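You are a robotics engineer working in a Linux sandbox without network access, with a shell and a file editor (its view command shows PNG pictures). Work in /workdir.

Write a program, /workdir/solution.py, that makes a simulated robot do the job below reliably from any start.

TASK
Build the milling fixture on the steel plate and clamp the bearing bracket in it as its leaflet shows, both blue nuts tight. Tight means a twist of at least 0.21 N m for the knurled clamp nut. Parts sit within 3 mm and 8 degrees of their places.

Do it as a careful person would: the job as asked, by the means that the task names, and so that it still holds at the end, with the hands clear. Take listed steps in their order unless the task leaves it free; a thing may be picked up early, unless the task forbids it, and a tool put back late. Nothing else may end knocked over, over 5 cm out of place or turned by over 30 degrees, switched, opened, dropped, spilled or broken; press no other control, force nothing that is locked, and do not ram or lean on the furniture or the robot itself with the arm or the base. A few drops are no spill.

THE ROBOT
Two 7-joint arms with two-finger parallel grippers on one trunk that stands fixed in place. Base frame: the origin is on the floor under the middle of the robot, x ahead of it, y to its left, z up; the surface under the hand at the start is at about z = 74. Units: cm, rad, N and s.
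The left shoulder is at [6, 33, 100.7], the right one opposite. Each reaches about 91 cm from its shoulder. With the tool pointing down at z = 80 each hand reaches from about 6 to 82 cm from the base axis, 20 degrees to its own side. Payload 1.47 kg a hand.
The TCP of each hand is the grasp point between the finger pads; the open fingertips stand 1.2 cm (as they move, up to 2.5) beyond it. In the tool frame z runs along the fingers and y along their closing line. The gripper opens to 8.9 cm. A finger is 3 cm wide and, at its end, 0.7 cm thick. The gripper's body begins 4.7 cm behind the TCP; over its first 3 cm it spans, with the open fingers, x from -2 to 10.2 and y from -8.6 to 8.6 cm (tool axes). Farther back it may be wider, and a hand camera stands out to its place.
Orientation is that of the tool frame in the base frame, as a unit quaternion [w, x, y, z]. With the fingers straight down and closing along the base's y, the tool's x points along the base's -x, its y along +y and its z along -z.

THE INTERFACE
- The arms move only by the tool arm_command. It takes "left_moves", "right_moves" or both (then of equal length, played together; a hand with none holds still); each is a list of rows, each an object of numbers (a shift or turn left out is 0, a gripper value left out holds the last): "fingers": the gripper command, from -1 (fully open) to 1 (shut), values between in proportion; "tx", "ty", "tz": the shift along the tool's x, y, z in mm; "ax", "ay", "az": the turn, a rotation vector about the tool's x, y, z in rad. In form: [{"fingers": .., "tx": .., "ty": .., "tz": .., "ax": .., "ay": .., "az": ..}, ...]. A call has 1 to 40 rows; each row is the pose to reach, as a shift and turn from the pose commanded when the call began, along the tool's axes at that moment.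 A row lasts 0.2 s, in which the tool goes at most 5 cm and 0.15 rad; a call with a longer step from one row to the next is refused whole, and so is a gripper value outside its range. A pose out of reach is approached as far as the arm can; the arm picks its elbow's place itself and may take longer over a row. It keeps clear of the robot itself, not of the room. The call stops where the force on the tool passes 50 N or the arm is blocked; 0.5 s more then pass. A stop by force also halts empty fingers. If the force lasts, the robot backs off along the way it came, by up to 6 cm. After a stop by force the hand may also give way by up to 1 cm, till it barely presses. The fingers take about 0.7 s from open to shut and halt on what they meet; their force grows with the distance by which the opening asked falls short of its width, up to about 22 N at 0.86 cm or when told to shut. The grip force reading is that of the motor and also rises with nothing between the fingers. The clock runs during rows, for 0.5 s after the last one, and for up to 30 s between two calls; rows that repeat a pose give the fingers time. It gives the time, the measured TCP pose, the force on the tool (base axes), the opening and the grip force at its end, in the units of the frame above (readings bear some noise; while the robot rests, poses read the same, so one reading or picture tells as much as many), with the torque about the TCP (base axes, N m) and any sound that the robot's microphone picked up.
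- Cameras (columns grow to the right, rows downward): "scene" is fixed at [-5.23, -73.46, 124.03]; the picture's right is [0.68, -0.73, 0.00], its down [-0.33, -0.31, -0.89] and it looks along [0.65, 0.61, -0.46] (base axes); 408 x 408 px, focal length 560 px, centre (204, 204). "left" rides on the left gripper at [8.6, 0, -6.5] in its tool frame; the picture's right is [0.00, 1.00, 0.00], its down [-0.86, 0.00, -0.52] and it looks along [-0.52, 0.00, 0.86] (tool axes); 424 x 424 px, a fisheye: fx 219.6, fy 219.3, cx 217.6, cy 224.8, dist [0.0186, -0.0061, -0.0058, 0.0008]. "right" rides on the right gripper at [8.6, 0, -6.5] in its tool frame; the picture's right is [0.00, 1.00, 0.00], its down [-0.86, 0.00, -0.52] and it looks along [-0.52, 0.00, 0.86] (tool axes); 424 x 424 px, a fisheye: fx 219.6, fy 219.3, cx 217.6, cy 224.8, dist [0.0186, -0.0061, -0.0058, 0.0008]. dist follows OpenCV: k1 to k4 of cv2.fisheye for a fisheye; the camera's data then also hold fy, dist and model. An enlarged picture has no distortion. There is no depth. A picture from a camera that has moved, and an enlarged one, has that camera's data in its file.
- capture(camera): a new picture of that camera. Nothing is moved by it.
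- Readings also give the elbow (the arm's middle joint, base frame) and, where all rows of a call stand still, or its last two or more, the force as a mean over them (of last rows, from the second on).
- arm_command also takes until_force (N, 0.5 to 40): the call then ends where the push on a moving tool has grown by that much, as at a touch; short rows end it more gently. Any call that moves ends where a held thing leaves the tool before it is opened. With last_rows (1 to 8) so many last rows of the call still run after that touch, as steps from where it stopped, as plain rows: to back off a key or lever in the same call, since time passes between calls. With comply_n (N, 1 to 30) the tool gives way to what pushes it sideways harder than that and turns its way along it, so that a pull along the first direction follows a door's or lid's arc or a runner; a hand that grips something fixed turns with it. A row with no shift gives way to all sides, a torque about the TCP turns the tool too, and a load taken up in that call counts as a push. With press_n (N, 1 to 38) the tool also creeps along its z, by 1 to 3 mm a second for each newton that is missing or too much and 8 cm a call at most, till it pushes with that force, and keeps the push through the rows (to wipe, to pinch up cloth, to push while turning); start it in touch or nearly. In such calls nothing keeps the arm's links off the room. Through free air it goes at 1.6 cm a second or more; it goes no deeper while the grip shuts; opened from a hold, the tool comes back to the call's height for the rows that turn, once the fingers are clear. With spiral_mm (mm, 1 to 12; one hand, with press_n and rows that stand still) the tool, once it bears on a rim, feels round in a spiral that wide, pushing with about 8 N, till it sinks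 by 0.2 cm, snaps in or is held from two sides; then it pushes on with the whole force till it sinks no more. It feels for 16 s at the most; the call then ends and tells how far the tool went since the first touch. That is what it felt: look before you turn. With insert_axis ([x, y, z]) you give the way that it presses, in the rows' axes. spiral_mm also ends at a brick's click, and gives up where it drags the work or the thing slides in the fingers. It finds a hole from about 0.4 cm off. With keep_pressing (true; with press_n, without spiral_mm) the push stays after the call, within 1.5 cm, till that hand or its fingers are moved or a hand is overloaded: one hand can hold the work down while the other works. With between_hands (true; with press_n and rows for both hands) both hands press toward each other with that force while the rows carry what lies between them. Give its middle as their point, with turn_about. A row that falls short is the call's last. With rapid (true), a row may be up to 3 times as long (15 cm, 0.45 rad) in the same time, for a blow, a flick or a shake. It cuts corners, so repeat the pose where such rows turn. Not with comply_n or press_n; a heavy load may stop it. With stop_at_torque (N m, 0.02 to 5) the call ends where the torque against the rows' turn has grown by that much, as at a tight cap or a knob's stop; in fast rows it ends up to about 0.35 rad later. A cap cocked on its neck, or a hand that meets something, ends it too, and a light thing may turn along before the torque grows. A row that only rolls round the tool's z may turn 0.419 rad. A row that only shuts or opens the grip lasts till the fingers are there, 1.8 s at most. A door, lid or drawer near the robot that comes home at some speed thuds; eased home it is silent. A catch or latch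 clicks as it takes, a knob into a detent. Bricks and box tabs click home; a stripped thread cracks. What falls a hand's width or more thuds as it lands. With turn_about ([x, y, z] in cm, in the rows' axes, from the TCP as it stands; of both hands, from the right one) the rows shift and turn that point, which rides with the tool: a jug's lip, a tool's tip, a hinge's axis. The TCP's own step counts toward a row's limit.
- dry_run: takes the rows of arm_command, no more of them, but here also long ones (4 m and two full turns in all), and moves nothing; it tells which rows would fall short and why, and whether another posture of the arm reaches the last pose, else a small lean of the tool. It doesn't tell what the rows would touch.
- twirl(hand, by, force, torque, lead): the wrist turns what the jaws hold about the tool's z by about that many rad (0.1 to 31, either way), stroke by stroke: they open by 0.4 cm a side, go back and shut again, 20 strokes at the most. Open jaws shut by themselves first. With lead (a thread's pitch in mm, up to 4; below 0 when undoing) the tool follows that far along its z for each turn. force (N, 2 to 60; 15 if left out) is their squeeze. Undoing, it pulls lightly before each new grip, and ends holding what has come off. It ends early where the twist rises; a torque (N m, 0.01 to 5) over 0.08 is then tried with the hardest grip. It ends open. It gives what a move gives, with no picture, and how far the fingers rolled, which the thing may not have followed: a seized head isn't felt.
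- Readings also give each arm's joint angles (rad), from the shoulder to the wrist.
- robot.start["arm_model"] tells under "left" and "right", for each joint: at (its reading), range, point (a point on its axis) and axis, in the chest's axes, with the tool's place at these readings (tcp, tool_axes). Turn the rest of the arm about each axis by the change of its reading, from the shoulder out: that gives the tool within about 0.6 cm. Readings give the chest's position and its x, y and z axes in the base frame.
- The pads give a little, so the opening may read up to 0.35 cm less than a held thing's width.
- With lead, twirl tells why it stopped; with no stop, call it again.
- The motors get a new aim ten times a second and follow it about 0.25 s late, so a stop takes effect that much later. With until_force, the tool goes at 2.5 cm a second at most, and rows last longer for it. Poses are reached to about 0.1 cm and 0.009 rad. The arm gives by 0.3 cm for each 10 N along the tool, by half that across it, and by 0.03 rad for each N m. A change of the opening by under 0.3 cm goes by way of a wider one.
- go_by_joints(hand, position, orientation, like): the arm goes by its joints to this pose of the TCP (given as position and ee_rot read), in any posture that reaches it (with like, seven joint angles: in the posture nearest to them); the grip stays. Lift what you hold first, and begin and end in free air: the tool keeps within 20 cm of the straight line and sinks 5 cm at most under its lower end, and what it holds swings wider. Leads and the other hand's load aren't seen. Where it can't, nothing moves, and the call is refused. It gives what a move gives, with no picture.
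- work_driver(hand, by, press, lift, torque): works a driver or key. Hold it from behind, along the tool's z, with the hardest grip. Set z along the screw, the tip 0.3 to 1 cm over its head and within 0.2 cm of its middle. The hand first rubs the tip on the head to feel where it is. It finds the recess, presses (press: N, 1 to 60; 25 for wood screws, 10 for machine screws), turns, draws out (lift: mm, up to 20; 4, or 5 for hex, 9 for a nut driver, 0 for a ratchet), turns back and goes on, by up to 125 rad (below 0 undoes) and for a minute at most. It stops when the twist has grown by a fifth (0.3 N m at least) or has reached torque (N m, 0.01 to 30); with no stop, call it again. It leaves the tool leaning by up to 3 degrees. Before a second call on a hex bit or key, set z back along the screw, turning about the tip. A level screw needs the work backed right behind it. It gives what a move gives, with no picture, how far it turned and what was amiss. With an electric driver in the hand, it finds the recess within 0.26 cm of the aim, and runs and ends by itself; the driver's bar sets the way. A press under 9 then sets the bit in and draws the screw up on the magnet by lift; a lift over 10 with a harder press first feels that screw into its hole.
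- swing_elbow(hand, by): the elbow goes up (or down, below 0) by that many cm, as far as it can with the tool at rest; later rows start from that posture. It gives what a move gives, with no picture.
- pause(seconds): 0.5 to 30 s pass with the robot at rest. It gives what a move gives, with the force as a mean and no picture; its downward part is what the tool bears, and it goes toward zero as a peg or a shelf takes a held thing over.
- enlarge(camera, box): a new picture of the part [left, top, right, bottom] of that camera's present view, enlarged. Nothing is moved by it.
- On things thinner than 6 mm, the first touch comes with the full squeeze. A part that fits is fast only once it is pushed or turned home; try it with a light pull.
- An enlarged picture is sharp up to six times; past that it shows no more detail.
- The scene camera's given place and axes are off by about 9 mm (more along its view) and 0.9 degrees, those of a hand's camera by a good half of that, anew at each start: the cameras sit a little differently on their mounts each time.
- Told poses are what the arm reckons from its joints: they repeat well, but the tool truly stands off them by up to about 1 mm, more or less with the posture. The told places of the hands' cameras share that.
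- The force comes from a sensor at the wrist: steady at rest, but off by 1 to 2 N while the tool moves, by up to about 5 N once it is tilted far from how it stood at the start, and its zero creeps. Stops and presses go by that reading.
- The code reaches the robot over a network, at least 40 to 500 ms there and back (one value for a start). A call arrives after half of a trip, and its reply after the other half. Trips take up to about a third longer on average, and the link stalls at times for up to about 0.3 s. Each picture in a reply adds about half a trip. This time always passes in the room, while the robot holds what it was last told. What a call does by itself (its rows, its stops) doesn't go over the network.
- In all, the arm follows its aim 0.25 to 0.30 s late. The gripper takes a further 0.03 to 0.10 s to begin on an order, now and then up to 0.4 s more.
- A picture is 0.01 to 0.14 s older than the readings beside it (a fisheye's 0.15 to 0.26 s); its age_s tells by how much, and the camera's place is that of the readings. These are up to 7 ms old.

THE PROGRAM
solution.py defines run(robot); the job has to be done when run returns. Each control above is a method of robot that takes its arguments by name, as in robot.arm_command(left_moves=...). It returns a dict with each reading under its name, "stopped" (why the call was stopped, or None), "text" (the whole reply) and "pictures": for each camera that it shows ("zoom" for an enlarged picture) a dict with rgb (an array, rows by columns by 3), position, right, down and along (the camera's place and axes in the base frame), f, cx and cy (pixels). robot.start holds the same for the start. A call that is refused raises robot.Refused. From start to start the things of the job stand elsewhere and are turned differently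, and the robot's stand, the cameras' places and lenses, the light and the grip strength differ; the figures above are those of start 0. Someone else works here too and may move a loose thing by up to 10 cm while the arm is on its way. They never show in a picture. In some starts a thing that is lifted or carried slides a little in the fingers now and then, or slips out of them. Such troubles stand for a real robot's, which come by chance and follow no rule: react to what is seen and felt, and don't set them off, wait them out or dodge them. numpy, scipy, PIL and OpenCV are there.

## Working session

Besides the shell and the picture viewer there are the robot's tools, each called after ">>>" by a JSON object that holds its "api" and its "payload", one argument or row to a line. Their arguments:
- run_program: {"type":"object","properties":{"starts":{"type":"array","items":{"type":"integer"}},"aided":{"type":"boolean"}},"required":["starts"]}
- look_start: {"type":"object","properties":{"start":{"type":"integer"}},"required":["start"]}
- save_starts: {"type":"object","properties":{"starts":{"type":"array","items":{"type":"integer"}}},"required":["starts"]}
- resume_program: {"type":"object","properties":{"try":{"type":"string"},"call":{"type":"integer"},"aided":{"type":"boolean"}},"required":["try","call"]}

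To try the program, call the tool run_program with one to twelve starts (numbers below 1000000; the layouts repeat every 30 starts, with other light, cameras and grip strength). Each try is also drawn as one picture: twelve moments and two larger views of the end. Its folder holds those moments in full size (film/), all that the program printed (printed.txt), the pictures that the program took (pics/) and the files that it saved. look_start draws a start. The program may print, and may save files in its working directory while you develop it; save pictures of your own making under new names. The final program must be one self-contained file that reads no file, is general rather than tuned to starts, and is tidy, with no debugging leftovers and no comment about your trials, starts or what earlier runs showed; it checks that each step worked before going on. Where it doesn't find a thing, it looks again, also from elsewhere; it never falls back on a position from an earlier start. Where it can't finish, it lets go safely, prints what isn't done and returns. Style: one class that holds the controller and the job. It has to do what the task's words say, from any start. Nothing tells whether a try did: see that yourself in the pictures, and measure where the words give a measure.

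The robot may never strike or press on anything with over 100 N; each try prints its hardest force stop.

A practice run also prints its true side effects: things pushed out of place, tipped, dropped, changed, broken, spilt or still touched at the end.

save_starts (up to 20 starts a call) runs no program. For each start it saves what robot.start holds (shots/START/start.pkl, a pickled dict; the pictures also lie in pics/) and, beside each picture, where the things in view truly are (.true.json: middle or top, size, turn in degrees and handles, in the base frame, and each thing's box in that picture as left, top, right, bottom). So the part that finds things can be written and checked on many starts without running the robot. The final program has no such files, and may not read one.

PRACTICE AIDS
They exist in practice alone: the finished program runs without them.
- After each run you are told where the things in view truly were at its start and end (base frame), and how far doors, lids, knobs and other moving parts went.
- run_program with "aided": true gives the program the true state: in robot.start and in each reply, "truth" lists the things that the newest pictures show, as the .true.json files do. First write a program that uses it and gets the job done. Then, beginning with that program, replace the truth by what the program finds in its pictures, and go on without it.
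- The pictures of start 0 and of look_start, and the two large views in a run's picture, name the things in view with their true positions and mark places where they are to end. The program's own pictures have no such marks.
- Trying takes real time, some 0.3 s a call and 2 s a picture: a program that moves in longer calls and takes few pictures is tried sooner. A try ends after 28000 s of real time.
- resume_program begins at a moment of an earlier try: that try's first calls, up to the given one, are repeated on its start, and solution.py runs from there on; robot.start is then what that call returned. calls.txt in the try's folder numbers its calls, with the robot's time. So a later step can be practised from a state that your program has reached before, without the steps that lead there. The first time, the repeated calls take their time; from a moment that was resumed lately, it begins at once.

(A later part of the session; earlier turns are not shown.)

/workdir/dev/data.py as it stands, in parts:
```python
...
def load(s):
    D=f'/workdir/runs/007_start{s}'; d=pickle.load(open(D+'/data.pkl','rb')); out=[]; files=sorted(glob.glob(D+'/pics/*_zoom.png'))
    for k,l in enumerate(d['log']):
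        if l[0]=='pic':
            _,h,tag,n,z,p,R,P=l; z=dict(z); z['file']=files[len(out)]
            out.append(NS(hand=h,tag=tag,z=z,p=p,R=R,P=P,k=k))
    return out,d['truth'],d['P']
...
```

```bash
cd /workdir; cut -c1-260 runs/008_start32/log.txt | head -150
```

```text
[  12 c3] find_plate =>   cpu1.7
[  36 c17] calibrate_camera left =>  [61.89 -2.98 76.8 ] [-0.25  0.17  0.41] cpu1.2
[  54 c29]    dry: right hand would fall short: row 2, 3 (row 2: joint 1 at its end (1 is at the shoulder); short by 3.4 cm and 0.367 rad; another posture of the arm reaches the last pose)
[  54 c30]    dry: right hand would fall short: row 2, 3 (row 2: joint 1 at its end (1 is at the shoulder); short by 2.9 cm and 0.279 rad; another posture of the arm reaches the last pose)
[  54 c31]    dry: right hand would fall short: row 3, 4 (row 3: joint 1 at its end (1 is at the shoulder); short by 4.8 cm and 0.593 rad; another posture of the arm reaches the last pose)
[  60 c34] calibrate_camera right =>  [62.06 -3.02 76.8 ] [-0.23  0.2   0.35] cpu1.5
[ 114 c74]    shows#0 identify nut [ 45.24 -10.05  75.78] T0 0.54 True err [ 0.14 -0.05  0.08] trueT0
[ 114 c74] identify nut [45.17 -9.89 76.2 ] =>   cpu1.2
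[ 122 c80]    shows#1 identify nut [ 61.05 -36.87  75.84] T0 0.62 True err [ 0.05 -0.17  0.14] trueT0
[ 122 c80] identify nut [ 60.9  -36.77  76.2 ] =>   cpu1.2
[ 136 c88]    shows#2 identify post [69.71 18.49 77.08] T0 0.83 True err [-0.09 -0.01  0.08] trueT0
[ 136 c88] identify post [69.85 18.19 76.2 ] =>   cpu1.5
[ 144 c94]    shows#3 identify post [51.21 36.28 76.31] T0 0.80 True err [-0.09 -0.02  0.11] trueT0
[ 144 c94] identify post [51.36 36.4  76.2 ] =>   cpu1.5
[ 156 c102]    shows#4 identify strap [ 41.18 -33.79  75.13] T18 0.70 True err [0.08 0.01 0.03] trueT15
[ 156 c102] identify strap [ 41.38 -33.5   76.2 ] =>   cpu4.4
[ 166 c108]    shows#5 identify strap [ 51.44 -34.95  75.41] T0 0.72 True err [ 0.04 -0.05  0.01] trueT0
[ 166 c108] identify strap [ 51.49 -35.19  76.2 ] =>   cpu4.3
[ 178 c114]    shows#6 identify bracket [48.94  3.53 76.43] T0 0.73 True err [ 0.14 -0.17 -0.07] trueT0
[ 178 c114] identify bracket [48.8   3.54 76.2 ] =>   cpu2.5
[ 194 c122]    shows#7 identify washer [70.77 27.97 76.68] T24 0.30 False err [15.77 48.97  0.78] trueT0
[ 194 c122] identify washer [70.76 27.85 76.2 ] =>   cpu0.8
[ 201 c128]    shows#8 identify washer [67.4  12.65 76.89] T22 0.29 False err [12.4  33.65  0.99] trueT0
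[ 201 c128] identify washer [67.29 12.47 76.2 ] =>   cpu0.7
[ 214 c136]    shows#9 identify washer [ 55.08 -21.16  75.89] T0 0.62 True err [ 0.08 -0.16 -0.01] trueT0
[ 214 c136] identify washer [ 55.13 -20.95  76.2 ] =>   cpu0.7
[ 221 c142]    shows#10 identify washer [ 55.06 -26.66  75.95] T0 0.60 True err [ 0.06 -0.16  0.05] trueT0
[ 221 c142] identify washer [ 55.1  -26.45  76.2 ] =>   cpu0.7
[ 234 c150]    shows#11 identify pad [44.03 31.59 75.42] T0 0.84 True err [-0.07 -0.01  0.12] trueT0
[ 234 c150] identify pad [43.94 31.64 76.2 ] =>   cpu1.0
[ 242 c156]    shows#12 identify pad [67.35 12.5  76.2 ] T0 0.84 True err [-0.05  0.    0.1 ] trueT0
[ 242 c156] identify pad [67.29 12.98 76.2 ] =>   cpu1.2
[ 249 c162]    shows#13 identify pad [70.75 27.91 76.2 ] T0 0.86 True err [-0.05  0.01  0.1 ] trueT0
[ 249 c162] identify pad [70.67 27.88 76.2 ] =>   cpu1.0
[ 256 c168]    shows#14 identify pin [70.65 14.41 77.06] T0 0.77 True err [-0.05  0.01  0.16] trueT0
[ 256 c168] identify pin [70.69 14.13 76.2 ] =>   cpu1.4
[ 264 c174]    shows#15 identify pin [48.64 30.58 77.05] T0 0.74 True err [-0.06 -0.02  0.15] trueT0
[ 264 c174] identify pin [48.45 30.82 76.2 ] =>   cpu1.2
[ 264 c174] prepare =>   cpu33.4
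[ 264 c174] saved state 174
[ 264 c174] plan pad [-4.   1.7  0.1] T0 => pad[44.03 31.59 75.3 ] T0 left cost 0.8 w1.8 tool [44.03 31.59 78.   -0.01 -0.    0.  ] rest False  cpu3.1
[ 273 c178]    shows#16 pick pad [43.96 31.56 75.3 ] T0 0.86 True err [-0.14 -0.04  0.  ] trueT0
[ 275 c180]      arm_command {'until_force': 6} -> [43.93 31.54 78.01] F [ 0.1 -0.6  0.4] M [ 0.08  0.02 -0.01] w 2.88 | None | {"left joints allow a turn about the tool's z of": [2.967, -3.84]}
[ 280 c182] pick pad[43.96 31.56 75.3 ] T0 left cost 0.8 w1.8 tool [44.03 31.59 78.   -0.01 -0.    0.  ] rest False =>  grip [0.04 0.   2.71] axis [-0. -0. -1.] w 1.80 cpu0.2
[ 286 c184] carry [63.79  0.96 76.9 ] T0 2.0 => [63.79  0.96 76.9 ] T0 course [63.76  0.98 81.65 -0.53 -0.    0.  ] cpu0.2
[ 286 c185]    shows#17 check_hold pad [63.79  0.88 79.05] T0 0.60 True err [-0.11 -0.02  0.05] trueT0
[ 286 c185] check_hold =>  grip [0.08 0.06 2.72] axis [-0. -0. -1.] w 1.76 cpu0.0
[ 286 c186] plate_as_seen => [61.97 -3.05 76.92] T0 shift [-0.09 -0.02  0.12] rot [0.06 0.08 0.84] cpu0.0
[ 286 c186] aim [63.67  0.95 77.02] T0 => [63.64  1.04 79.73] T180 course [63.64  1.04 79.73 -0.53 -0.    0.  ] cpu0.0
[ 288 c188]      arm_command {'until_force': 6} -> [63.61  1.08 79.63] F [-0.6 -0.2  2.8] M [ 0.11  0.03 -0.01] w 1.76 | None | {"left joints allow a turn about the tool's z of": [2.967, -3.491]}
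[ 295 c191]    shows#18 confirm pad [63.58  1.03 76.91] T0 0.75 True err [-0.12  0.03  0.01] trueT0
[ 295 c191] confirm pad[63.79  0.96 76.9 ] T0 =>   cpu0.1
[ 295 c191] insert [-4.   1.7  0.1] T0 =>   cpu0.4
[ 295 c191] fill pad [-4.   1.7  0.1] T0 =>   cpu3.6
[ 295 c191] saved state 191
[ 295 c191] plan pad [-4.  -1.7  0.1] T0 => pad[70.75 27.91 76.1 ] T0 left cost 1.0 w1.8 tool [70.15 27.91 78.8  -0.01  0.    0.  ] rest False  cpu2.2
[ 304 c195]    shows#19 pick pad [70.64 27.9  76.1 ] T0 0.81 True err [-0.16 -0.    0.  ] trueT0
[ 305 c197]      arm_command {'until_force': 6} -> [70.08 27.86 78.84] F [ 0.1 -0.7  0.5] M [ 0.1   0.02 -0.02] w 2.88 | None | {"left joints allow a turn about the tool's z of": [2.967, -3.491]}
[ 311 c199] pick pad[70.64 27.9  76.1 ] T0 left cost 1.0 w1.8 tool [70.15 27.91 78.8  -0.01  0.    0.  ] rest False =>  grip [0.55 0.   2.76] axis [ 0.   -0.01 -1.  ] w 1.80 cpu0.2
[ 315 c201] carry [60.39  0.99 76.9 ] T0 2.0 => [60.39  0.99 76.9 ] T0 course [59.85  0.94 81.64  0.07  0.    0.01] cpu0.2
[ 315 c202]    shows#20 check_hold pad [60.49  0.98 78.9 ] T0 0.78 True err [-0.11 -0.02  0.1 ] trueT1
[ 315 c202] check_hold =>  grip [0.62 0.03 2.7 ] axis [ 0. -0. -1.] w 1.76 cpu0.1
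[ 315 c203] plate_as_seen => [61.96 -3.02 76.9 ] T0 shift [-0.1   0.01  0.1 ] rot [0.05 0.04 1.02] cpu0.0
[ 315 c203] aim [60.26  0.98 77.  ] T0 => [59.64  0.95 79.7 ] T180 course [59.64  0.95 79.7   0.07  0.    0.  ] cpu0.0
[ 318 c205]      arm_command {'until_force': 6} -> [59.62  0.97 79.68] F [-0.2 -0.6  0.8] M [ 0.11  0.01 -0.02] w 1.76 | stopped in row 17 (left hand): the force on the tool changed by as much as was asked; the commanded pose now lies on the row's line, as far
[ 325 c208]    shows#21 confirm pad [60.22  0.96 76.91] T0 0.84 True err [-0.08 -0.04  0.01] trueT0
[ 325 c208] confirm pad[60.39  0.99 76.9 ] T0 =>   cpu0.1
[ 325 c208] insert [-4.  -1.7  0.1] T0 =>   cpu0.3
[ 325 c208] fill pad [-4.  -1.7  0.1] T0 =>   cpu2.7
[ 325 c208] saved state 208
[ 325 c208] plan pad [4.  0.  0.1] T0 => pad[67.35 12.5  76.1 ] T0 left cost 1.1 w1.8 tool [67.35 12.5  79.   -1.06 -0.   -0.  ] rest False  cpu1.0
[ 332 c212]    shows#22 pick pad [67.31 12.56 76.1 ] T0 0.79 True err [-0.09  0.06  0.  ] trueT0
[ 334 c214]      arm_command {'until_force': 6} -> [67.37 12.53 78.94] F [ 0.2 -0.5  0.7] M [ 0.08  0.04 -0.02] w 2.88 | None | {"left joints allow a turn about the tool's z of": [2.269, -4.189]}
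[ 340 c216] pick pad[67.31 12.56 76.1 ] T0 left cost 1.1 w1.8 tool [67.35 12.5  79.   -1.06 -0.   -0.  ] rest False =>  grip [-0.06  0.    2.88] axis [ 0. -0. -1.] w 1.80 cpu0.1
[ 343 c218] carry [62.03 -7.02 76.9 ] T0 2.0 => [62.03 -7.02 76.9 ] T0 course [62.04 -7.08 81.77 -1.05  0.    0.  ] cpu0.2
[ 343 c219]    shows#23 check_hold pad [61.95 -7.04 78.92] T1 0.52 True err [-0.05  0.06  0.02] trueT2
[ 343 c219] check_hold =>  grip [-0.08  0.03  2.82] axis [-0.01 -0.   -1.  ] w 1.80 cpu0.1
[ 343 c220] plate_as_seen => [61.92 -3.01 76.9 ] T0 shift [-0.14  0.02  0.1 ] rot [ 0.14 -0.02  0.9 ] cpu0.1
[ 343 c220] aim [61.92 -7.01 76.99] T0 => [61.99 -7.09 79.81] T180 course [61.99 -7.09 79.81 -1.05 -0.01  0.  ] cpu0.0
[ 346 c222]      arm_command {'until_force': 6} -> [62.03 -7.03 79.8 ] F [-1.3  1.1  5.1] M [ 0.13  0.11 -0.02] w 1.8 | None | {"left joints allow a turn about the tool's z of": [2.443, -3.84]}
[ 353 c225]    shows#24 confirm pad [61.91 -6.97 76.91] T1 0.73 True err [-0.09  0.03  0.01] trueT0
[ 353 c225] confirm pad[62.03 -7.02 76.9 ] T0 =>   cpu0.1
[ 353 c225] insert [4.  0.  0.1] T0 =>   cpu0.4
[ 353 c225] fill pad [4.  0.  0.1] T0 =>   cpu1.5
[ 353 c225] saved state 225
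[ 353 c225] plan pin [1.2  1.8  0.95] T0 => pin[48.64 30.58 76.95] T0 left cost 0.6 w1.0 tool [48.64 30.58 79.84 -0.01 -0.    0.  ] rest False  cpu3.8
[ 363 c229]    shows#25 pick pin [48.57 30.58 76.95] T0 0.74 True err [-0.13 -0.02  0.05] trueT0
[ 365 c231]      arm_command {'until_force': 6} -> [48.58 30.58 79.93] F [ 0.3 -0.8  0.6] M [ 0.11  0.05 -0.01] w 2.04 | None | {"left joints allow a turn about the tool's z of": [2.967, -3.84]}
[ 370 c233] pick pin[48.57 30.58 76.95] T0 left cost 0.6 w1.0 tool [48.64 30.58 79.84 -0.01 -0.    0.  ] rest False =>  grip [-0.02  0.    2.98] axis [ 0. -0. -1.] w 1.00 cpu0.2
[ 375 c235] carry [63.85 -4.24 77.75] T0 2.0 => [63.85 -4.24 77.75] T0 course [63.86 -4.24 82.7  -0.7   0.    0.  ] cpu0.2
[ 375 c236]    shows#26 check_hold pin [63.84 -4.24 79.66] T1 0.42 True err [-0.06  0.06 -0.04] trueT1
[ 375 c236] check_hold =>  grip [0.   0.07 2.96] axis [-0.01 -0.   -1.  ] w 1.00 cpu0.1
[ 375 c237] plate_as_seen => [61.95 -3.02 76.9 ] T0 shift [-0.12  0.01  0.1 ] rot [0.18 0.06 0.75] cpu0.0
[ 375 c237] aim [63.74 -4.22 77.85] T0 => [63.81 -4.2  80.81] T179 course [63.81 -4.2  80.81 -0.7  -0.02  0.  ] cpu0.0
[ 378 c239]      arm_command {'until_force': 6} -> [63.8  -4.18 80.77] F [-0.9  0.   3.5] M [ 0.09  0.06 -0.02] w 1.0 | None | {"left joints allow a turn about the tool's z of": [2.793, -3.491]}
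[ 385 c242]    shows#27 confirm pin [63.72 -4.18 77.75] T1 0.64 True err [-0.08  0.02  0.05] trueT0
[ 385 c242] confirm pin[63.85 -4.24 77.75] T0 =>   cpu0.1
[ 385 c242] insert [1.2  1.8  0.95] T0 =>   cpu0.4
[ 385 c242] fill pin [1.2  1.8  0.95] T0 =>   cpu4.3
[ 385 c242] saved state 242
[ 385 c242] plan pin [-1.2  -1.8   0.95] T0 => pin[70.65 14.41 76.95] T0 left cost 0.7 w1.0 tool [70.65 14.41 79.84 -0.27 -0.    0.  ] rest False  cpu1.9
[ 392 c246]    shows#28 pick pin [70.59 14.41 76.95] T0 0.71 True err [-0.11  0.01  0.05] trueT0
[ 394 c248]      arm_command {'until_force': 6} -> [70.56 14.39 79.85] F [ 0.2 -0.7  0.6] M [ 0.11  0.04 -0.01] w 2.08 | None | {"left joints allow a turn about the tool's z of": [2.967, -3.491]}
[ 399 c250] pick pin[70.59 14.41 76.95] T0 left cost 0.7 w1.0 tool [70.65 14.41 79.84 -0.27 -0.    0.  ] rest False =>  grip [0.02 0.   2.92] axis [ 0. -0. -1.] w 1.00 cpu0.1
[ 405 c252] carry [60.27 -1.81 77.75] T0 2.0 => [60.27 -1.81 77.75] T0 course [60.27 -1.78 82.66 -1.58  0.   -0.  ] cpu0.1
[ 405 c253]    shows#29 check_hold pin [60.22 -1.81 79.71] T1 0.66 True err [0.02 0.09 0.01] trueT0
[ 405 c253] check_hold =>  grip [0.04 0.04 2.92] axis [-0.01  0.   -1.  ] w 1.00 cpu0.0
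[ 405 c254] plate_as_seen => [61.98 -2.98 76.9 ] T0 shift [-0.08  0.05  0.1 ] rot [0.02 0.02 0.86] cpu0.0
[ 405 c254] aim [60.18 -1.78 77.85] T0 => [60.23 -1.78 80.78] T179 course [60.23 -1.78 80.78 -1.57 -0.01 -0.  ] cpu0.0
[ 407 c256]      arm_command {'until_force': 6} -> [60.25 -1.74 80.66] F [-0.1  0.5  3.1] M [ 0.15  0.09 -0.02] w 1.0 | None | {"left joints allow a turn about the tool's z of": [1.92, -4.538]}
[ 414 c259]    shows#30 confirm pin [60.14 -1.79 77.75] T1 0.68 True err [-0.06  0.01  0.05] trueT0
[ 414 c259] confirm pin[60.27 -1.81 77.75] T0 =>   cpu0.1
[ 414 c259] insert [-1.2  -1.8   0.95] T0 =>   cpu0.3
[ 414 c259] fill pin [-1.2  -1.8   0.95] T0 =>   cpu2.3
[ 414 c259] saved state 259
[ 414 c259] plan post [-10.6    0.     0.95] T0 => post[51.21 36.28 76.15] T0 left cost 0.4 w2.0 tool [51.21 36.28 78.3  -0.01  0.   -0.  ] rest False  cpu2.1
[ 423 c263]    shows#31 pick post [51.1  36.28 76.15] T0 0.59 True err [-0.2  -0.02 -0.05] trueT0
[ 424 c265]      arm_command {'until_force': 6} -> [51.07 36.27 78.36] F [ 0.4 -0.6  0.5] M [ 0.09  0.08 -0.01] w 3.08 | None | {"left joints allow a turn about the tool's z of": [2.793, -3.84]}
[ 431 c267] pick post[51.1  36.28 76.15] T0 left cost 0.4 w2.0 tool [51.21 36.28 78.3  -0.01  0.   -0.  ] rest False =>  grip [0.03 0.   2.22] axis [-0.  0. -1.] w 2.00 cpu0.1
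[ 435 c269] carry [62.15  7.58 77.75] T0 2.0 => [62.15  7.58 77.75] T0 course [62.14  7.59 81.94 -1.05 -0.   -0.  ] cpu0.1
[ 435 c270]    shows#32 check_hold post [62.15  7.48 79.62] T1 0.25 False err [-0.05  0.18  0.02] trueT0
[ 435 c270]    shows#33 check_hold post [61.75  8.22 78.61] T6 0.25 False err [-0.45  0.92 -0.99] trueT0
[ 435 c270] !! check_hold RAISED the heel post does not show in the fingers
[ 440 c272] carry [ 48.94 -16.91  76.95] T0 1.5 => [ 48.94 -16.91  76.95] T0 course [ 48.92 -16.89  80.65  -0.88  -0.    -0.  ] cpu0.2
[ 440 c273]    shows#34 check_hold post [ 48.89 -16.98  78.35] T2 0.58 True err [-0.11  0.12 -0.05] trueT0
[ 440 c273] check_hold =>  grip [0.06 0.04 2.26] axis [-0.03  0.   -1.  ] w 2.00 cpu0.1
[ 440 c273] aim [ 48.94 -16.91  76.95] T0 => [ 48.99 -16.9   79.21] T178 course [ 48.99 -16.9   79.21  -0.88  -0.03  -0.  ] cpu0.0
[ 442 c275]      arm_command {'until_force': 2.5} -> [ 48.96 -16.84  79.17] F [ 0.5 -0.8  1. ] M [ 0.07  0.04 -0.01] w 2.0 | stopped in row 13 (left hand): the force on the tool changed by as much as was asked; the commanded pose now lies on the row's line, as
[ 449 c277] set_down [ 48.94 -16.91  76.95] T0 =>   cpu0.3
[ 449 c277] plan post [-10.6    0.     0.95] T0 => post[69.71 18.49 76.95] T0 left cost 0.4 w2.0 tool [69.71 18.49 79.1  -0.27 -0.    0.  ] rest False  cpu3.3
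[ 458 c281]    shows#35 pick post [69.61 18.5  76.95] T0 0.63 True err [-0.19  0.   -0.05] trueT0
[ 460 c283]      arm_command {'until_force': 6} -> [69.69 18.47 79.06] F [ 0.5 -0.8  0.5] M [ 0.11  0.1  -0.01] w 3.04 | None | {"left joints allow a turn about the tool's z of": [2.967, -3.491]}
[ 466 c285] pick post[69.61 18.5  76.95] T0 left cost 0.4 w2.0 tool [69.71 18.49 79.1  -0.27 -0.    0.  ] rest False =>  grip [-0.09  0.    2.14] axis [-0. -0. -1.] w 2.00 cpu0.1
[ 470 c287] carry [62.15  7.58 77.75] T0 2.0 => [62.15  7.58 77.75] T0 course [62.19  7.5  81.89 -1.06 -0.    0.  ] cpu0.2
[ 470 c288]    shows#36 check_hold post [62.16  7.56 79.73] T1 0.20 False err [-0.14  0.26 -0.07] trueT1
[ 470 c288]    shows#37 check_hold post [62.65  6.76 80.69] T5 0.30 False err [ 0.35 -0.54  0.89] trueT1
[ 470 c288] !! check_hold RAISED the heel post does not show in the fingers
[ 475 c290] carry [51.03 -6.93 76.95] T0 1.5 => [51.03 -6.93 76.95] T0 course [51.08 -6.99 80.59 -0.71 -0.    0.  ] cpu0.2
[ 475 c291]    shows#38 check_hold post [51.   -6.92 78.47] T1 0.24 False err [-0.1   0.18 -0.03] trueT1
[ 475 c291]    shows#39 check_hold post [51.25 -7.19 78.87] T0 0.42 True err [ 0.15 -0.09  0.37] trueT1
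[ 475 c291] check_hold =>  grip [0.29 0.05 1.73] axis [ 0. -0. -1.] w 2.00 cpu0.2
[ 475 c291] aim [51.03 -6.93 76.95] T0 => [50.83 -6.71 78.68] T180 course [50.83 -6.71 78.68 -0.71  0.    0.  ] cpu0.0
[ 476 c293]      arm_command {'until_force': 2.5} -> [50.88 -6.73 79.08] F [ 0.4 -0.7  0.8] M [ 0.08  0.04 -0.01] w 2.0 | stopped in row 5 (left hand): the force on the tool changed by as much as was asked; the commanded pose now lies on the row's line, as far
[ 482 c295] set_down [51.03 -6.93 76.95] T0 =>   cpu0.4
[ 482 c295] plan post [-10.6    0.     0.95] T0 => post[51.08 -6.96 76.95] T0 left cost 0.4 w2.0 tool [51.08 -6.96 79.1  -0.71 -0.    0.  ] rest False  cpu4.3
[ 490 c299]    shows#40 pick post [50.87 -6.8  76.95] T0 0.60 True err [-0.13 -0.   -0.05] trueT0
[ 491 c301]      arm_command {'until_force': 6} -> [50.87 -6.85 79.07] F [ 0.2 -0.6  0.7] M [ 0.09  0.05 -0.01] w 3.08 | None | {"left joints allow a turn about the tool's z of": [2.967, -3.665]}
[ 498 c303] pick post[50.87 -6.8  76.95] T0 left cost 0.4 w2.0 tool [51.08 -6.96 79.1  -0.71 -0.    0.  ] rest False =>  grip [-0.02  0.    2.12] axis [-0. -0. -1.] w 2.00 cpu0.1
[ 501 c305] carry [62.15  7.58 77.75] T0 2.0 => [62.15  7.58 77.75] T0 course [62.17  7.55 81.86 -1.06 -0.   -0.  ] cpu0.1
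[ 501 c306]    shows#41 check_hold post [62.12  7.61 79.73] T1 0.14 False err [0.02 0.21 0.03] trueT0
```

```bash
cd /workdir; cut -c1-330 runs/008_start60/log.txt
```

```text
[  12 c3] find_plate =>   cpu1.6
[  32 c17] calibrate_camera left =>  [62.16 -7.86 76.8 ] [ 0.22  0.31 -0.58] cpu1.2
[  53 c31] calibrate_camera right =>  [61.88 -7.98 76.8 ] [-0.35  0.19 -1.04] cpu1.4
[  96 c71]    shows#0 identify nut [ 49.3  -23.26  75.82] T0 0.67 True err [0.   0.04 0.12] trueT0
[  96 c71] identify nut [ 49.16 -23.16  76.2 ] =>   cpu1.2
[ 101 c77]    shows#1 identify nut [ 43.77 -10.86  75.84] T0 0.64 True err [-0.03  0.04  0.14] trueT0
[ 101 c77] identify nut [ 43.67 -10.86  76.2 ] =>   cpu1.2
[ 113 c85]    shows#2 identify post [72.28 27.6  76.28] T0 0.78 True err [0.08 0.2  0.08] trueT0
[ 113 c85] identify post [72.38 27.55 76.2 ] =>   cpu1.4
[ 120 c91]    shows#3 identify post [39.28  2.64 76.28] T0 0.76 True err [0.18 0.14 0.08] trueT0
[ 120 c91] identify post [38.93  2.64 76.2 ] =>   cpu1.3
[ 131 c99]    shows#4 identify strap [ 40.72 -26.04  75.03] T25 0.70 True err [ 0.02  0.06 -0.07] trueT26
[ 131 c99] identify strap [ 40.73 -26.25  76.2 ] =>   cpu4.4
[ 141 c105]    shows#5 identify strap [ 60.49 -37.84  75.38] T0 0.75 True err [-0.11  0.06 -0.02] trueT0
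[ 141 c105] identify strap [ 60.62 -37.54  76.2 ] =>   cpu4.4
[ 150 c111]    shows#6 identify bracket [ 42.62 -39.29  76.49] T0 0.70 True err [-0.08  0.01 -0.01] trueT0
[ 150 c111] identify bracket [ 41.86 -39.32  76.2 ] =>   cpu2.4
[ 157 c117]    shows#7 identify washer [ 54.91 -25.97  75.9 ] T0 0.70 True err [-0.09  0.03 -0.  ] trueT0
[ 157 c117] identify washer [ 54.85 -25.95  76.2 ] =>   cpu0.7
[ 162 c123]    shows#8 identify washer [ 54.94 -31.48  75.98] T0 0.70 True err [-0.06  0.02  0.08] trueT0
[ 162 c123] identify washer [ 54.86 -31.43  76.2 ] =>   cpu0.7
[ 173 c131]    shows#9 identify pad [44.45 10.53 76.14] T0 0.81 True err [0.15 0.13 0.04] trueT0
[ 173 c131] identify pad [44.41 10.43 76.2 ] =>   cpu1.2
[ 179 c137]    shows#10 identify pad [51.85  5.37 76.13] T0 0.81 True err [0.15 0.17 0.03] trueT0
[ 179 c137] identify pad [51.98  5.26 76.2 ] =>   cpu1.3
[ 185 c143]    shows#11 identify pad [60.36 26.69 75.27] T0 0.77 True err [ 0.06  0.19 -0.03] trueT0
[ 185 c143] identify pad [60.37 26.64 76.2 ] =>   cpu1.3
[ 192 c149]    shows#12 identify pin [49.46  0.84 77.03] T0 0.72 True err [0.16 0.14 0.13] trueT0
[ 192 c149] identify pin [49.37  1.04 76.2 ] =>   cpu1.3
[ 198 c155]    shows#13 identify pin [75.83 11.5  75.43] T92 0.23 False err [ 0.23 -0.3   0.73] trueT90
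[ 198 c155] identify pin [75.3  11.93 76.2 ] =>   cpu1.1
[ 198 c155] !! identify pin [ 74.91 -37.79  76.2 ] RAISED the hand found no way back
[ 198 c155] Traceback (most recent call last):
  File "solution.py", line 1199, in run
    try: b.build()
         ~~~~~~~^^
  File "solution.py", line 1111, in build
    self.park()
    ~~~~~~~~~^^
  File "solution.py", line 738, in park
    raise RuntimeError("the hand found no way back")
RuntimeError: the hand found no way back
```

```bash
cd /workdir; cut -c1-230 runs/008_start32/log.txt | tail -108 | grep -v "arm_command\|aim \|plate_as\|saved\|insert \[" 
```

```text
[ 501 c306]    shows#41 check_hold post [62.12  7.61 79.73] T1 0.14 False err [0.02 0.21 0.03] trueT0
[ 501 c306]    shows#42 check_hold post [61.64  8.47 79.29] T11 0.17 False err [-0.46  1.07 -0.41] trueT0
[ 501 c306] !! check_hold RAISED the heel post does not show in the fingers
[ 506 c308] carry [51.03 -6.93 76.95] T0 1.5 => [51.03 -6.93 76.95] T0 course [51.05 -6.96 80.57 -0.71 -0.    0.  ] cpu0.2
[ 506 c309]    shows#43 check_hold post [50.92 -6.96 78.53] T2 0.31 False err [-0.08  0.04  0.03] trueT0
[ 506 c309]    shows#44 check_hold post [50.16 -6.28 77.88] T6 0.25 False err [-0.84  0.72 -0.62] trueT0
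[ 506 c309] !! check_hold RAISED the heel post does not show in the fingers
[ 510 c311] carry [51.03 -6.93 76.95] T0 1.5 => [51.03 -6.93 76.95] T0 course [51.04 -6.95 80.56 -0.71 -0.    0.  ] cpu0.2
[ 510 c312]    shows#45 check_hold post [50.92 -6.89 78.5 ] T1 0.22 False err [-0.08  0.11  0.  ] trueT0
[ 510 c312]    shows#46 check_hold post [50.17 -6.26 77.66] T1 0.21 False err [-0.83  0.74 -0.84] trueT0
[ 510 c312] !! check_hold RAISED the heel post does not show in the fingers
[ 513 c314] carry [51.03 -6.93 76.95] T0 1.5 => [51.03 -6.93 76.95] T0 course [51.04 -6.96 80.57 -0.71 -0.    0.  ] cpu0.1
[ 513 c315]    shows#47 check_hold post [50.91 -6.97 78.49] T2 0.51 True err [-0.19  0.03 -0.01] trueT0
[ 513 c315] check_hold =>  grip [-0.08  0.07  2.07] axis [-0.03  0.   -1.  ] w 2.00 cpu0.1
[ 521 c319] set_down [51.03 -6.93 76.95] T0 =>   cpu0.2
[ 521 c319] plan post [-10.6    0.     0.95] T0 => post[51.06 -6.97 76.95] T0 left cost 0.4 w2.0 tool [51.06 -6.97 79.1  -0.71 -0.    0.  ] rest False  cpu4.2
[ 529 c323]    shows#48 pick post [50.98 -6.95 76.95] T0 0.62 True err [-0.12  0.05 -0.05] trueT0
[ 537 c327] pick post[50.98 -6.95 76.95] T0 left cost 0.4 w2.0 tool [51.06 -6.97 79.1  -0.71 -0.    0.  ] rest False =>  grip [-0.03  0.    2.15] axis [-0.  0. -1.] w 2.00 cpu0.1
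[ 541 c329] carry [62.15  7.58 77.75] T0 2.0 => [62.15  7.58 77.75] T0 course [62.16  7.55 81.9  -1.05  0.   -0.  ] cpu0.2
[ 541 c330]    shows#49 check_hold post [62.08  7.51 79.78] T1 0.35 True err [-0.12  0.11 -0.02] trueT1
[ 541 c330] check_hold =>  grip [-0.    0.06  2.11] axis [-0.02  0.   -1.  ] w 2.00 cpu0.0
[ 551 c336]    shows#50 confirm post [61.9   7.63 77.75] T1 0.58 True err [-0.1   0.03 -0.05] trueT0
[ 551 c336] confirm post[62.15  7.58 77.75] T0 =>   cpu0.1
[ 551 c336] fill post [-10.6    0.     0.95] T0 =>   cpu17.4
[ 551 c336] plan post [10.6   0.    0.95] T0 => post[ 48.91 -16.85  76.95] T0 right cost 0.4 w2.0 tool [ 48.91 -16.85  79.1    0.43  -0.     0.  ] rest False  cpu2.4
[ 566 c342]    shows#51 pick post [ 49.01 -17.08  76.95] T0 0.75 True err [ 0.01 -0.18 -0.05] trueT0
[ 574 c346] pick post[ 49.01 -17.08  76.95] T0 right cost 0.4 w2.0 tool [ 48.91 -16.85  79.1    0.43  -0.     0.  ] rest False =>  grip [0.02 0.   2.13] axis [ 0.  0. -1.] w 2.00 cpu0.2
[ 577 c348] carry [ 61.97 -13.62  77.75] T0 2.0 => [ 61.97 -13.62  77.75] T0 course [ 61.95 -13.63  81.86   1.03   0.    -0.  ] cpu0.2
[ 577 c349]    shows#52 check_hold post [ 61.94 -13.58  79.69] T0 0.38 True err [ 0.04 -0.18 -0.01] trueT1
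[ 577 c349] check_hold =>  grip [ 0.   -0.03  2.11] axis [-0.01  0.   -1.  ] w 2.00 cpu0.1
[ 587 c355]    shows#53 confirm post [ 62.01 -13.75  77.75] T0 0.61 True err [ 0.01 -0.15 -0.05] trueT0
[ 587 c355] confirm post[ 61.97 -13.62  77.75] T0 =>   cpu0.1
[ 587 c355] fill post [10.6   0.    0.95] T0 =>   cpu2.9
[ 587 c355] plan bracket [0.  0.  3.1] T0 => bracket[48.94  3.53 76.5 ] T0 left cost 0.4 w5.6 tool [48.94  3.53 78.27 -0.23  0.   -0.  ] rest False  cpu0.5
[ 600 c361]    shows#54 pick bracket [48.99  3.54 76.5 ] T0 0.06 False err [ 2.69 -7.16  0.  ] trueT0
[ 600 c361] !! pick bracket[48.94  3.53 76.5 ] T0 left cost 0.4 w5.6 tool [48.94  3.53 78.27 -0.23  0.   -0.  ] rest False RAISED the bearing bracket is not where it was
[ 612 c370]    shows#55 identify bracket [46.27 10.7  76.53] T0 0.75 True err [-0.03 -0.    0.03] trueT0
[ 612 c370] identify bracket [46.39 10.56 76.2 ] =>   cpu2.4
[ 612 c370] search bracket [48.94  3.53 76.5 ] =>   cpu2.7
[ 612 c370] plan bracket [0.  0.  3.1] T0 => bracket[46.27 10.7  76.5 ] T0 left cost 0.4 w5.6 tool [46.27 10.7  78.27 -0.46  0.    0.  ] rest False  cpu0.4
[ 619 c374]    shows#56 pick bracket [46.21 10.74 76.5 ] T0 0.74 True err [-0.09  0.04  0.  ] trueT0
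[ 627 c378] pick bracket[46.21 10.74 76.5 ] T0 left cost 0.4 w5.6 tool [46.27 10.7  78.27 -0.46  0.    0.  ] rest False =>  grip [0.01 0.   1.76] axis [-0.  0. -1.] w 5.60 cpu0.1
[ 631 c380] carry [62.06 -3.02 79.9 ] T0 2.5 => [62.06 -3.02 79.9 ] T0 course [62.06 -3.02 84.17 -0.01 -0.   -0.  ] cpu0.4
[ 631 c381]    shows#57 check_hold bracket [62.08 -3.06 82.53] T0 0.80 True err [-0.12 -0.06  0.13] trueT0
[ 631 c381] check_hold =>  grip [0.01 0.03 1.69] axis [ 0.  0. -1.] w 5.60 cpu0.1
[ 643 c387]    shows#58 confirm bracket [61.94 -3.06 79.92] T0 0.80 True err [-0.16 -0.06  0.02] trueT0
[ 643 c387] confirm bracket[62.06 -3.02 79.9 ] T0 =>   cpu0.0
[ 643 c387] fill bracket [0.  0.  3.1] T0 =>   cpu4.5
[ 643 c387] plan strap [-7.75  0.    2.92] T0 => strap[ 51.44 -34.95  75.4 ] T0 right cost 0.9 w2.4 tool [ 51.5  -35.14  77.54   1.88  -0.     0.  ] rest False  cpu0.5
[ 657 c393]    shows#59 pick strap [ 51.29 -34.97  75.4 ] T0 0.54 True err [-0.11 -0.07 -0.  ] trueT0
[ 664 c397] pick strap[ 51.29 -34.97  75.4 ] T0 right cost 0.9 w2.4 tool [ 51.5  -35.14  77.54   1.88  -0.     0.  ] rest False =>  grip [0.23 0.   2.17] axis [-0.  0. -1.] w 2.40 cpu0.2
[ 664 c398]    dry: right hand would fall short: row 3, 4, 5 (row 3: joint 1 at its end (1 is at the shoulder); short by 2.0 cm and 0.017 rad; another posture of the arm reaches the last pose)
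[ 664 c398] !! carry [62.13  4.73 79.72] T0 3.5999999999999996 RAISED the arm cannot bring the clamping strap there
[ 669 c400] carry [49.08 -0.91 75.4 ] T0 1.5 => [49.08 -0.91 75.4 ] T0 course [49.09 -1.15 79.06  1.57 -0.   -0.  ] cpu0.2
[ 669 c401]    shows#60 check_hold strap [49.1  -1.02 76.75] T0 0.58 True err [ 0.1  -0.22 -0.05] trueT0
[ 669 c401] check_hold =>  grip [ 0.15 -0.01  2.28] axis [-0.  0. -1.] w 2.40 cpu0.1
[ 677 c405] set_down [49.08 -0.91 75.4 ] T0 =>   cpu0.3
[ 677 c405] plan strap [-7.75  0.    2.92] T0 => strap[49.06 -0.93 75.4 ] T0 left cost 0.6 w2.4 tool [49.07 -0.73 77.54 -1.58 -0.    0.  ] rest False  cpu0.4
[ 691 c411]    shows#61 pick strap [48.88 -0.72 75.4 ] T0 0.82 True err [-0.12 -0.02 -0.  ] trueT0
[ 698 c415] pick strap[48.88 -0.72 75.4 ] T0 left cost 0.6 w2.4 tool [49.07 -0.73 77.54 -1.58 -0.    0.  ] rest False =>  grip [0.18 0.   2.11] axis [-0.  0. -1.] w 2.40 cpu0.2
[ 702 c417] carry [62.13  4.73 79.72] T0 3.5999999999999996 => [62.13  4.73 79.72] T0 course [62.11  4.9  85.42 -1.58 -0.   -0.  ] cpu0.2
[ 702 c418]    shows#62 check_hold strap [62.03  4.74 83.28] T0 0.72 True err [-0.07  0.04 -0.02] trueT0
[ 702 c418] check_hold =>  grip [0.16 0.03 2.11] axis [-0.01  0.   -1.  ] w 2.40 cpu0.0
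[ 715 c424]    shows#63 confirm strap [61.93  4.76 79.73] T0 0.81 True err [-0.07  0.06 -0.07] trueT0
[ 715 c424] confirm strap[62.13  4.73 79.72] T0 =>   cpu0.1
[ 715 c424] fill strap [-7.75  0.    2.92] T0 =>   cpu2.1
[ 715 c424] plan strap [7.75 0.   2.92] T0 => strap[ 41.18 -33.79  75.25] T18 right cost 1.4 w2.4 tool [ 40.44 -33.95  77.43  -1.75  -0.22   0.31] rest False  cpu0.2
[ 728 c430]    shows#64 pick strap [ 41.13 -33.93  75.25] T18 0.30 False err [ 0.03 -0.13  0.15] trueT15
[ 728 c430] !! pick strap[ 41.18 -33.79  75.25] T18 right cost 1.4 w2.4 tool [ 40.44 -33.95  77.43  -1.75  -0.22   0.31] rest False RAISED the clamping strap is not where it was
[ 742 c439]    shows#65 identify strap [ 40.92 -34.08  74.67] T13 0.57 True err [-0.18 -0.28 -0.43] trueT15
[ 742 c439] identify strap [ 39.24 -35.44  76.2 ] =>   cpu3.0
[ 742 c439] search strap [ 41.18 -33.79  75.25] =>   cpu3.2
[ 742 c439] !! plan strap [7.75 0.   2.92] T0 RAISED no clamping strap was found that a hand can take
[ 742 c439] !! plan strap [7.75 0.   2.92] T0 RAISED no clamping strap was found that a hand can take
[ 742 c439] !! plan strap [7.75 0.   2.92] T0 RAISED no clamping strap was found that a hand can take
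[ 742 c439] !! plan strap [7.75 0.   2.92] T0 RAISED no clamping strap was found that a hand can take
[ 742 c439] !! plan strap [7.75 0.   2.92] T0 RAISED no clamping strap was found that a hand can take
[ 742 c439] !! plan strap [7.75 0.   2.92] T0 RAISED no clamping strap was found that a hand can take
[ 742 c439] !! fill strap [7.75 0.   2.92] T0 RAISED a clamping strap could not be put in its place
```

```bash
cd /workdir; cut -c1-230 runs/008_start44/log.txt | grep -n "!!\|False\|dry" ; cat dev/mont.py | head -30
```

```text
3:[  52 c29]    dry: right hand would fall short: row 2, 3 (row 2: joint 1 at its end (1 is at the shoulder); short by 3.4 cm and 0.367 rad; another posture of the arm reaches the last pose)
4:[  52 c30]    dry: right hand would fall short: row 2, 3 (row 2: joint 1 at its end (1 is at the shoulder); short by 2.8 cm and 0.262 rad; another posture of the arm reaches the last pose)
37:[ 264 c191] plan pad [-4.   1.7  0.1] T0 => pad[42.82 -0.78 76.1 ] T0 left cost 0.8 w1.8 tool [42.82 -0.78 78.8  -0.78 -0.   -0.  ] rest False  cpu5.4
40:[ 283 c199] pick pad[42.8 -0.8 76.1] T0 left cost 0.8 w1.8 tool [42.82 -0.78 78.8  -0.78 -0.   -0.  ] rest False =>  grip [0.05 0.   2.73] axis [-0. -0. -1.] w 1.80 cpu0.1
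52:[ 296 c208] plan pad [-4.  -1.7  0.1] T0 => pad[66.74 33.3  75.3 ] T0 left cost 1.0 w1.8 tool [66.14 33.3  78.    0.01 -0.   -0.  ] rest False  cpu3.7
55:[ 312 c216] pick pad[66.74 33.31 75.3 ] T0 left cost 1.0 w1.8 tool [66.14 33.3  78.    0.01 -0.   -0.  ] rest False =>  grip [0.59 0.   2.77] axis [ 0.  0. -1.] w 1.77 cpu0.1
77:[ 362 c242] plan pad [4.  0.  0.1] T0 => pad[47.    1.01 76.1 ] T0 right cost 0.8 w1.8 tool [47.    1.01 78.8   0.7  -0.    0.  ] rest False  cpu2.2
80:[ 376 c250] pick pad[47.1   1.01 76.1 ] T0 right cost 0.8 w1.8 tool [47.    1.01 78.8   0.7  -0.    0.  ] rest False =>  grip [-0.01  0.    2.72] axis [-0. -0. -1.] w 1.80 cpu0.1
92:[ 389 c259] plan pin [1.2  1.8  0.95] T0 => pin[49.02 17.63 76.95] T0 right cost 0.6 w1.0 tool [49.02 17.63 79.84  0.79 -0.    0.  ] rest False  cpu3.8
95:[ 405 c267] pick pin[49.2  17.73 76.95] T0 right cost 0.6 w1.0 tool [49.02 17.63 79.84  0.79 -0.    0.  ] rest False =>  grip [-0.03  0.    2.84] axis [-0.  0. -1.] w 1.00 cpu0.1
109:[ 419 c277] plan pin [-1.2  -1.8   0.95] T0 => pin[70.93  8.3  76.95] T0 left cost 0.7 w1.0 tool [70.93  8.3  79.84 -0.26 -0.    0.  ] rest False  cpu1.6
110:[ 426 c279] !! pick pin[70.93  8.3  76.95] T0 left cost 0.7 w1.0 tool [70.93  8.3  79.84 -0.26 -0.    0.  ] rest False RAISED the arm cannot take the locating pin that way
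111:[ 426 c279] plan pin [-1.2  -1.8   0.95] T0 => pin[70.93  8.3  76.95] T0 left cost 0.7 w1.0 tool [70.93  8.3  79.84 -0.78 -0.   -0.  ] rest False  cpu1.5
112:[ 426 c279] !! pick pin[70.93  8.3  76.95] T0 left cost 0.7 w1.0 tool [70.93  8.3  79.84 -0.78 -0.   -0.  ] rest False RAISED the arm cannot take the locating pin that way
113:[ 426 c279] plan pin [-1.2  -1.8   0.95] T0 => pin[70.93  8.3  76.95] T0 left cost 0.7 w1.0 tool [70.93  8.3  79.84  0.27 -0.    0.  ] rest False  cpu1.6
114:[ 426 c279] !! pick pin[70.93  8.3  76.95] T0 left cost 0.7 w1.0 tool [70.93  8.3  79.84  0.27 -0.    0.  ] rest False RAISED the arm cannot take the locating pin that way
115:[ 426 c279] plan pin [-1.2  -1.8   0.95] T0 => pin[70.93  8.3  76.95] T0 left cost 0.8 w1.0 tool [70.93  8.3  79.84 -1.3  -0.   -0.  ] rest False  cpu1.8
116:[ 426 c279] !! pick pin[70.93  8.3  76.95] T0 left cost 0.8 w1.0 tool [70.93  8.3  79.84 -1.3  -0.   -0.  ] rest False RAISED the arm cannot take the locating pin that way
117:[ 426 c279] plan pin [-1.2  -1.8   0.95] T0 => pin[70.93  8.3  76.95] T0 left cost 0.8 w1.0 tool [70.93  8.3  79.84  0.79 -0.    0.  ] rest False  cpu1.6
118:[ 426 c279] !! pick pin[70.93  8.3  76.95] T0 left cost 0.8 w1.0 tool [70.93  8.3  79.84  0.79 -0.    0.  ] rest False RAISED the arm cannot take the locating pin that way
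119:[ 426 c279] plan pin [-1.2  -1.8   0.95] T0 => pin[70.93  8.3  76.95] T0 left cost 0.9 w1.0 tool [70.93  8.3  79.84 -1.83 -0.   -0.  ] rest False  cpu1.6
120:[ 426 c279] !! pick pin[70.93  8.3  76.95] T0 left cost 0.9 w1.0 tool [70.93  8.3  79.84 -1.83 -0.   -0.  ] rest False RAISED the arm cannot take the locating pin that way
121:[ 426 c279] plan pin [-1.2  -1.8   0.95] T0 => pin[70.93  8.3  76.95] T0 left cost 0.9 w1.0 tool [70.6   8.48 80.01 -0.52  0.17  0.  ] rest False  cpu1.6
124:[ 450 c287] pick pin[70.93  8.28 76.95] T0 left cost 0.9 w1.0 tool [70.6   8.48 80.01 -0.52  0.17  0.  ] rest False =>  grip [-0.21  0.    3.08] axis [ 0.18  0.   -0.98] w 1.00 cpu0.1
131:[ 462 c296]    shows#30 confirm pin [60.23 -1.75 77.75] T0 0.26 False err [0.03 0.05 0.05] trueT0
132:[ 462 c296] !! confirm pin[60.31 -1.75 77.75] T0 RAISED the locating pin does not show in its place
133:[ 462 c296] !! fill pin [-1.2  -1.8   0.95] T0 RAISED a locating pin could not be put in its place
import sys,cv2,numpy as np
def mont(files,out,cols=3,scale=1.0):
    ims=[cv2.imread(f) if isinstance(f,str) else f for f in files]
    ims=[cv2.resize(i,None,fx=scale,fy=scale,interpolation=cv2.INTER_CUBIC if scale>1 else cv2.INTER_AREA) for i in ims]
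    h=max(i.shape[0] for i in ims); w=max(i.shape[1] for i in ims)
    rows=(len(ims)+cols-1)//cols
    M=np.zeros((rows*h,cols*w,3),np.uint8)
    for k,i in enumerate(ims):
        M[k//cols*h:k//cols*h+i.shape[0],k%cols*w:k%cols*w+i.shape[1]]=i
        if isinstance(files[k],str):
            cv2.putText(M,'/'.join(files[k].split('/')[-3:])[-40:],(k%cols*w+3,k//cols*h+12),0,0.4,(0,255,255),1)
    cv2.imwrite(out,M)
if __name__=='__main__':
    mont(sys.argv[4:],sys.argv[1],int(sys.argv[2]),float(sys.argv[3]))
```

```bash
cd /workdir; R=runs/008_start32; python3 dev/mont.py /tmp/m.png 4 1 $R/o017* $R/o026* $R/o031* $R/o032* $R/o034* $R/o036* $R/o041* $R/o049* $R/o064* runs/008_start44/o030* runs/008_start44/o029* $R/o062*
```

```text
(no output)
```

View /tmp/m.png

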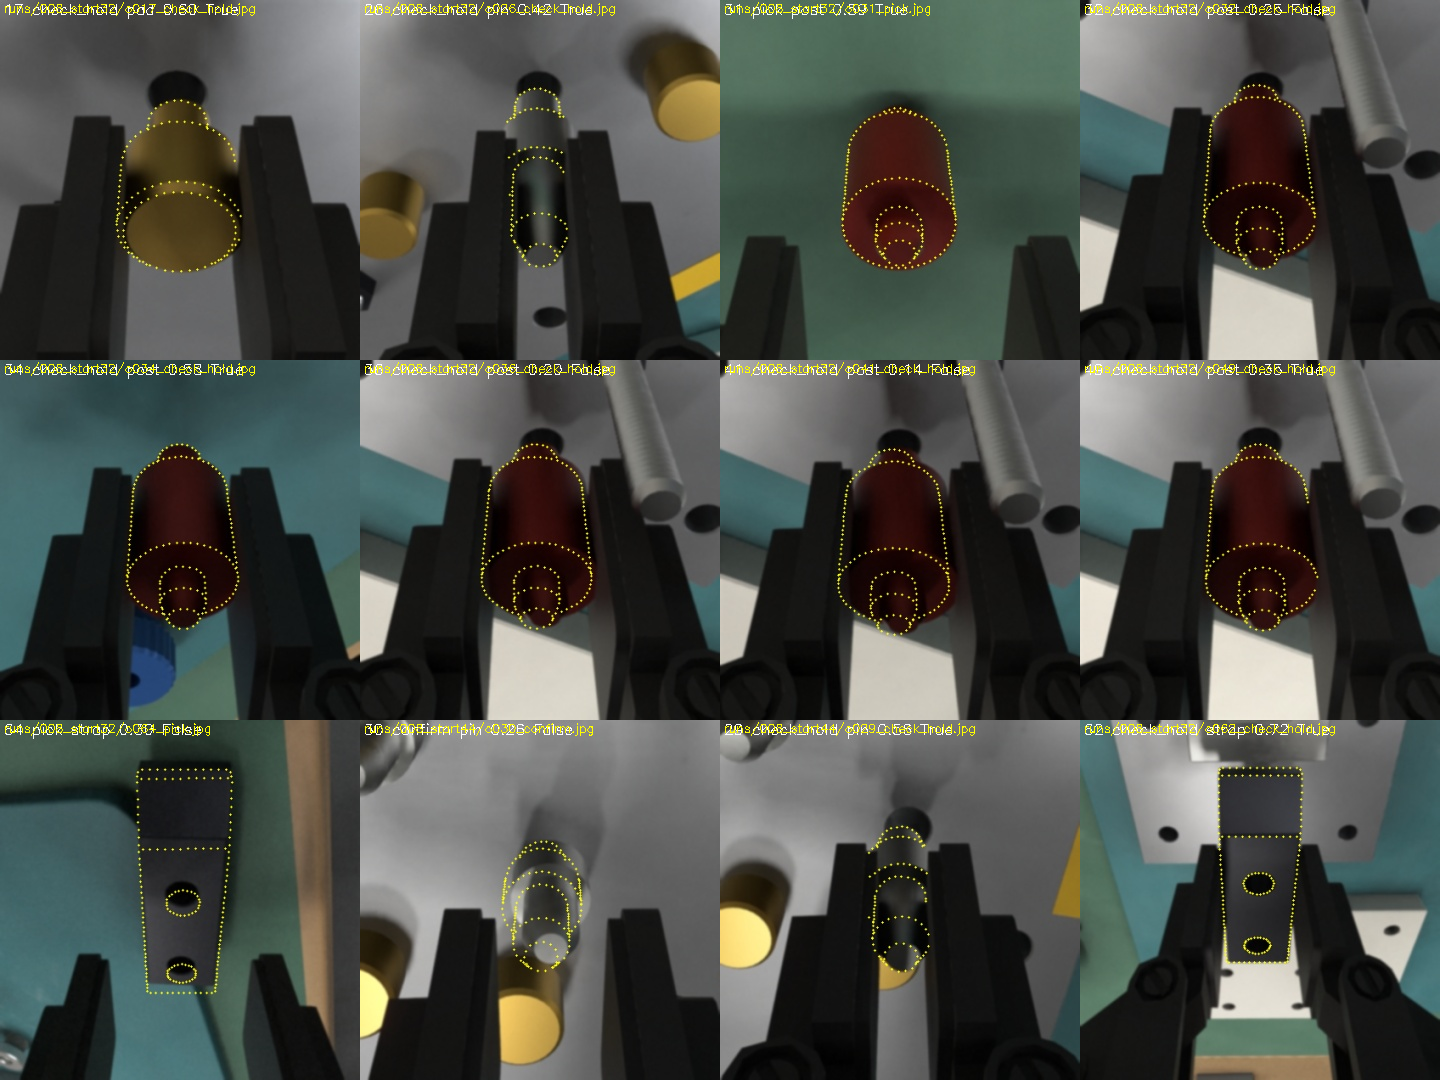

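```bash
cd /workdir; sed -n 1,4p runs/008_start32/calls.txt | cut -c1-250; sed -n 420,428p runs/008_start32/calls.txt | cut -c1-250; python3 - <<'E'
import pickle,glob,numpy as np
np.set_printoptions(precision=2,suppress=True)
s=pickle.load(open(sorted(glob.glob('shots/0/start.pkl'))[0],'rb'))
for h in ('right','left'):
    m=s['arm_model'][h]
    for k,v in m.items(): print(h,k,np.array(v).round(2).tolist())
E
cat dev/lib.py
```

```text
1 6.1 s arm_command
2 11.7 s arm_command
3 12.0 s enlarge
4 14.1 s dry_run
420 703.8 s arm_command
421 710.8 s arm_command
422 713.1 s arm_command
423 714.7 s arm_command
424 715.0 s enlarge
425 715.8 s dry_run
426 720.9 s arm_command
427 721.2 s dry_run
428 727.0 s arm_command
right at [1.33, -0.68, -0.79, 2.23, -0.47, 1.44, -2.41]
right range [[-3.05, 3.05], [-2.02, 2.06], [-3.05, 3.05], [-0.05, 3.16], [-3.05, 3.05], [-1.66, 3.11], [-3.05, 3.05]]
right point [[6.0, -33.0, 0.0], [6.0, -33.0, 0.0], [1.66, -50.99, 22.71], [5.97, -49.1, 25.04], [34.26, -28.45, 27.51], [34.26, -28.45, 27.51], [39.94, -23.37, 17.83]]
right axis [[0.0, 0.0, 1.0], [-0.97, 0.23, 0.0], [-0.15, -0.61, 0.78], [-0.55, 0.7, 0.45], [0.74, 0.66, -0.13], [-0.67, 0.74, -0.0], [0.0, 0.0, -1.0]]
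import glob
exec(''.join(open(f).read() for f in sorted(glob.glob('/workdir/dev/src/[abc]_*.py'))))
np.set_printoptions(precision=2,suppress=True,linewidth=200)Traceback (most recent call last):
  File "<stdin>", line 6, in <module>
numpy._core._exceptions._UFuncOutputCastingError: Cannot cast ufunc 'multiply' output from dtype('float64') to dtype('bool') with casting rule 'same_kind'
```

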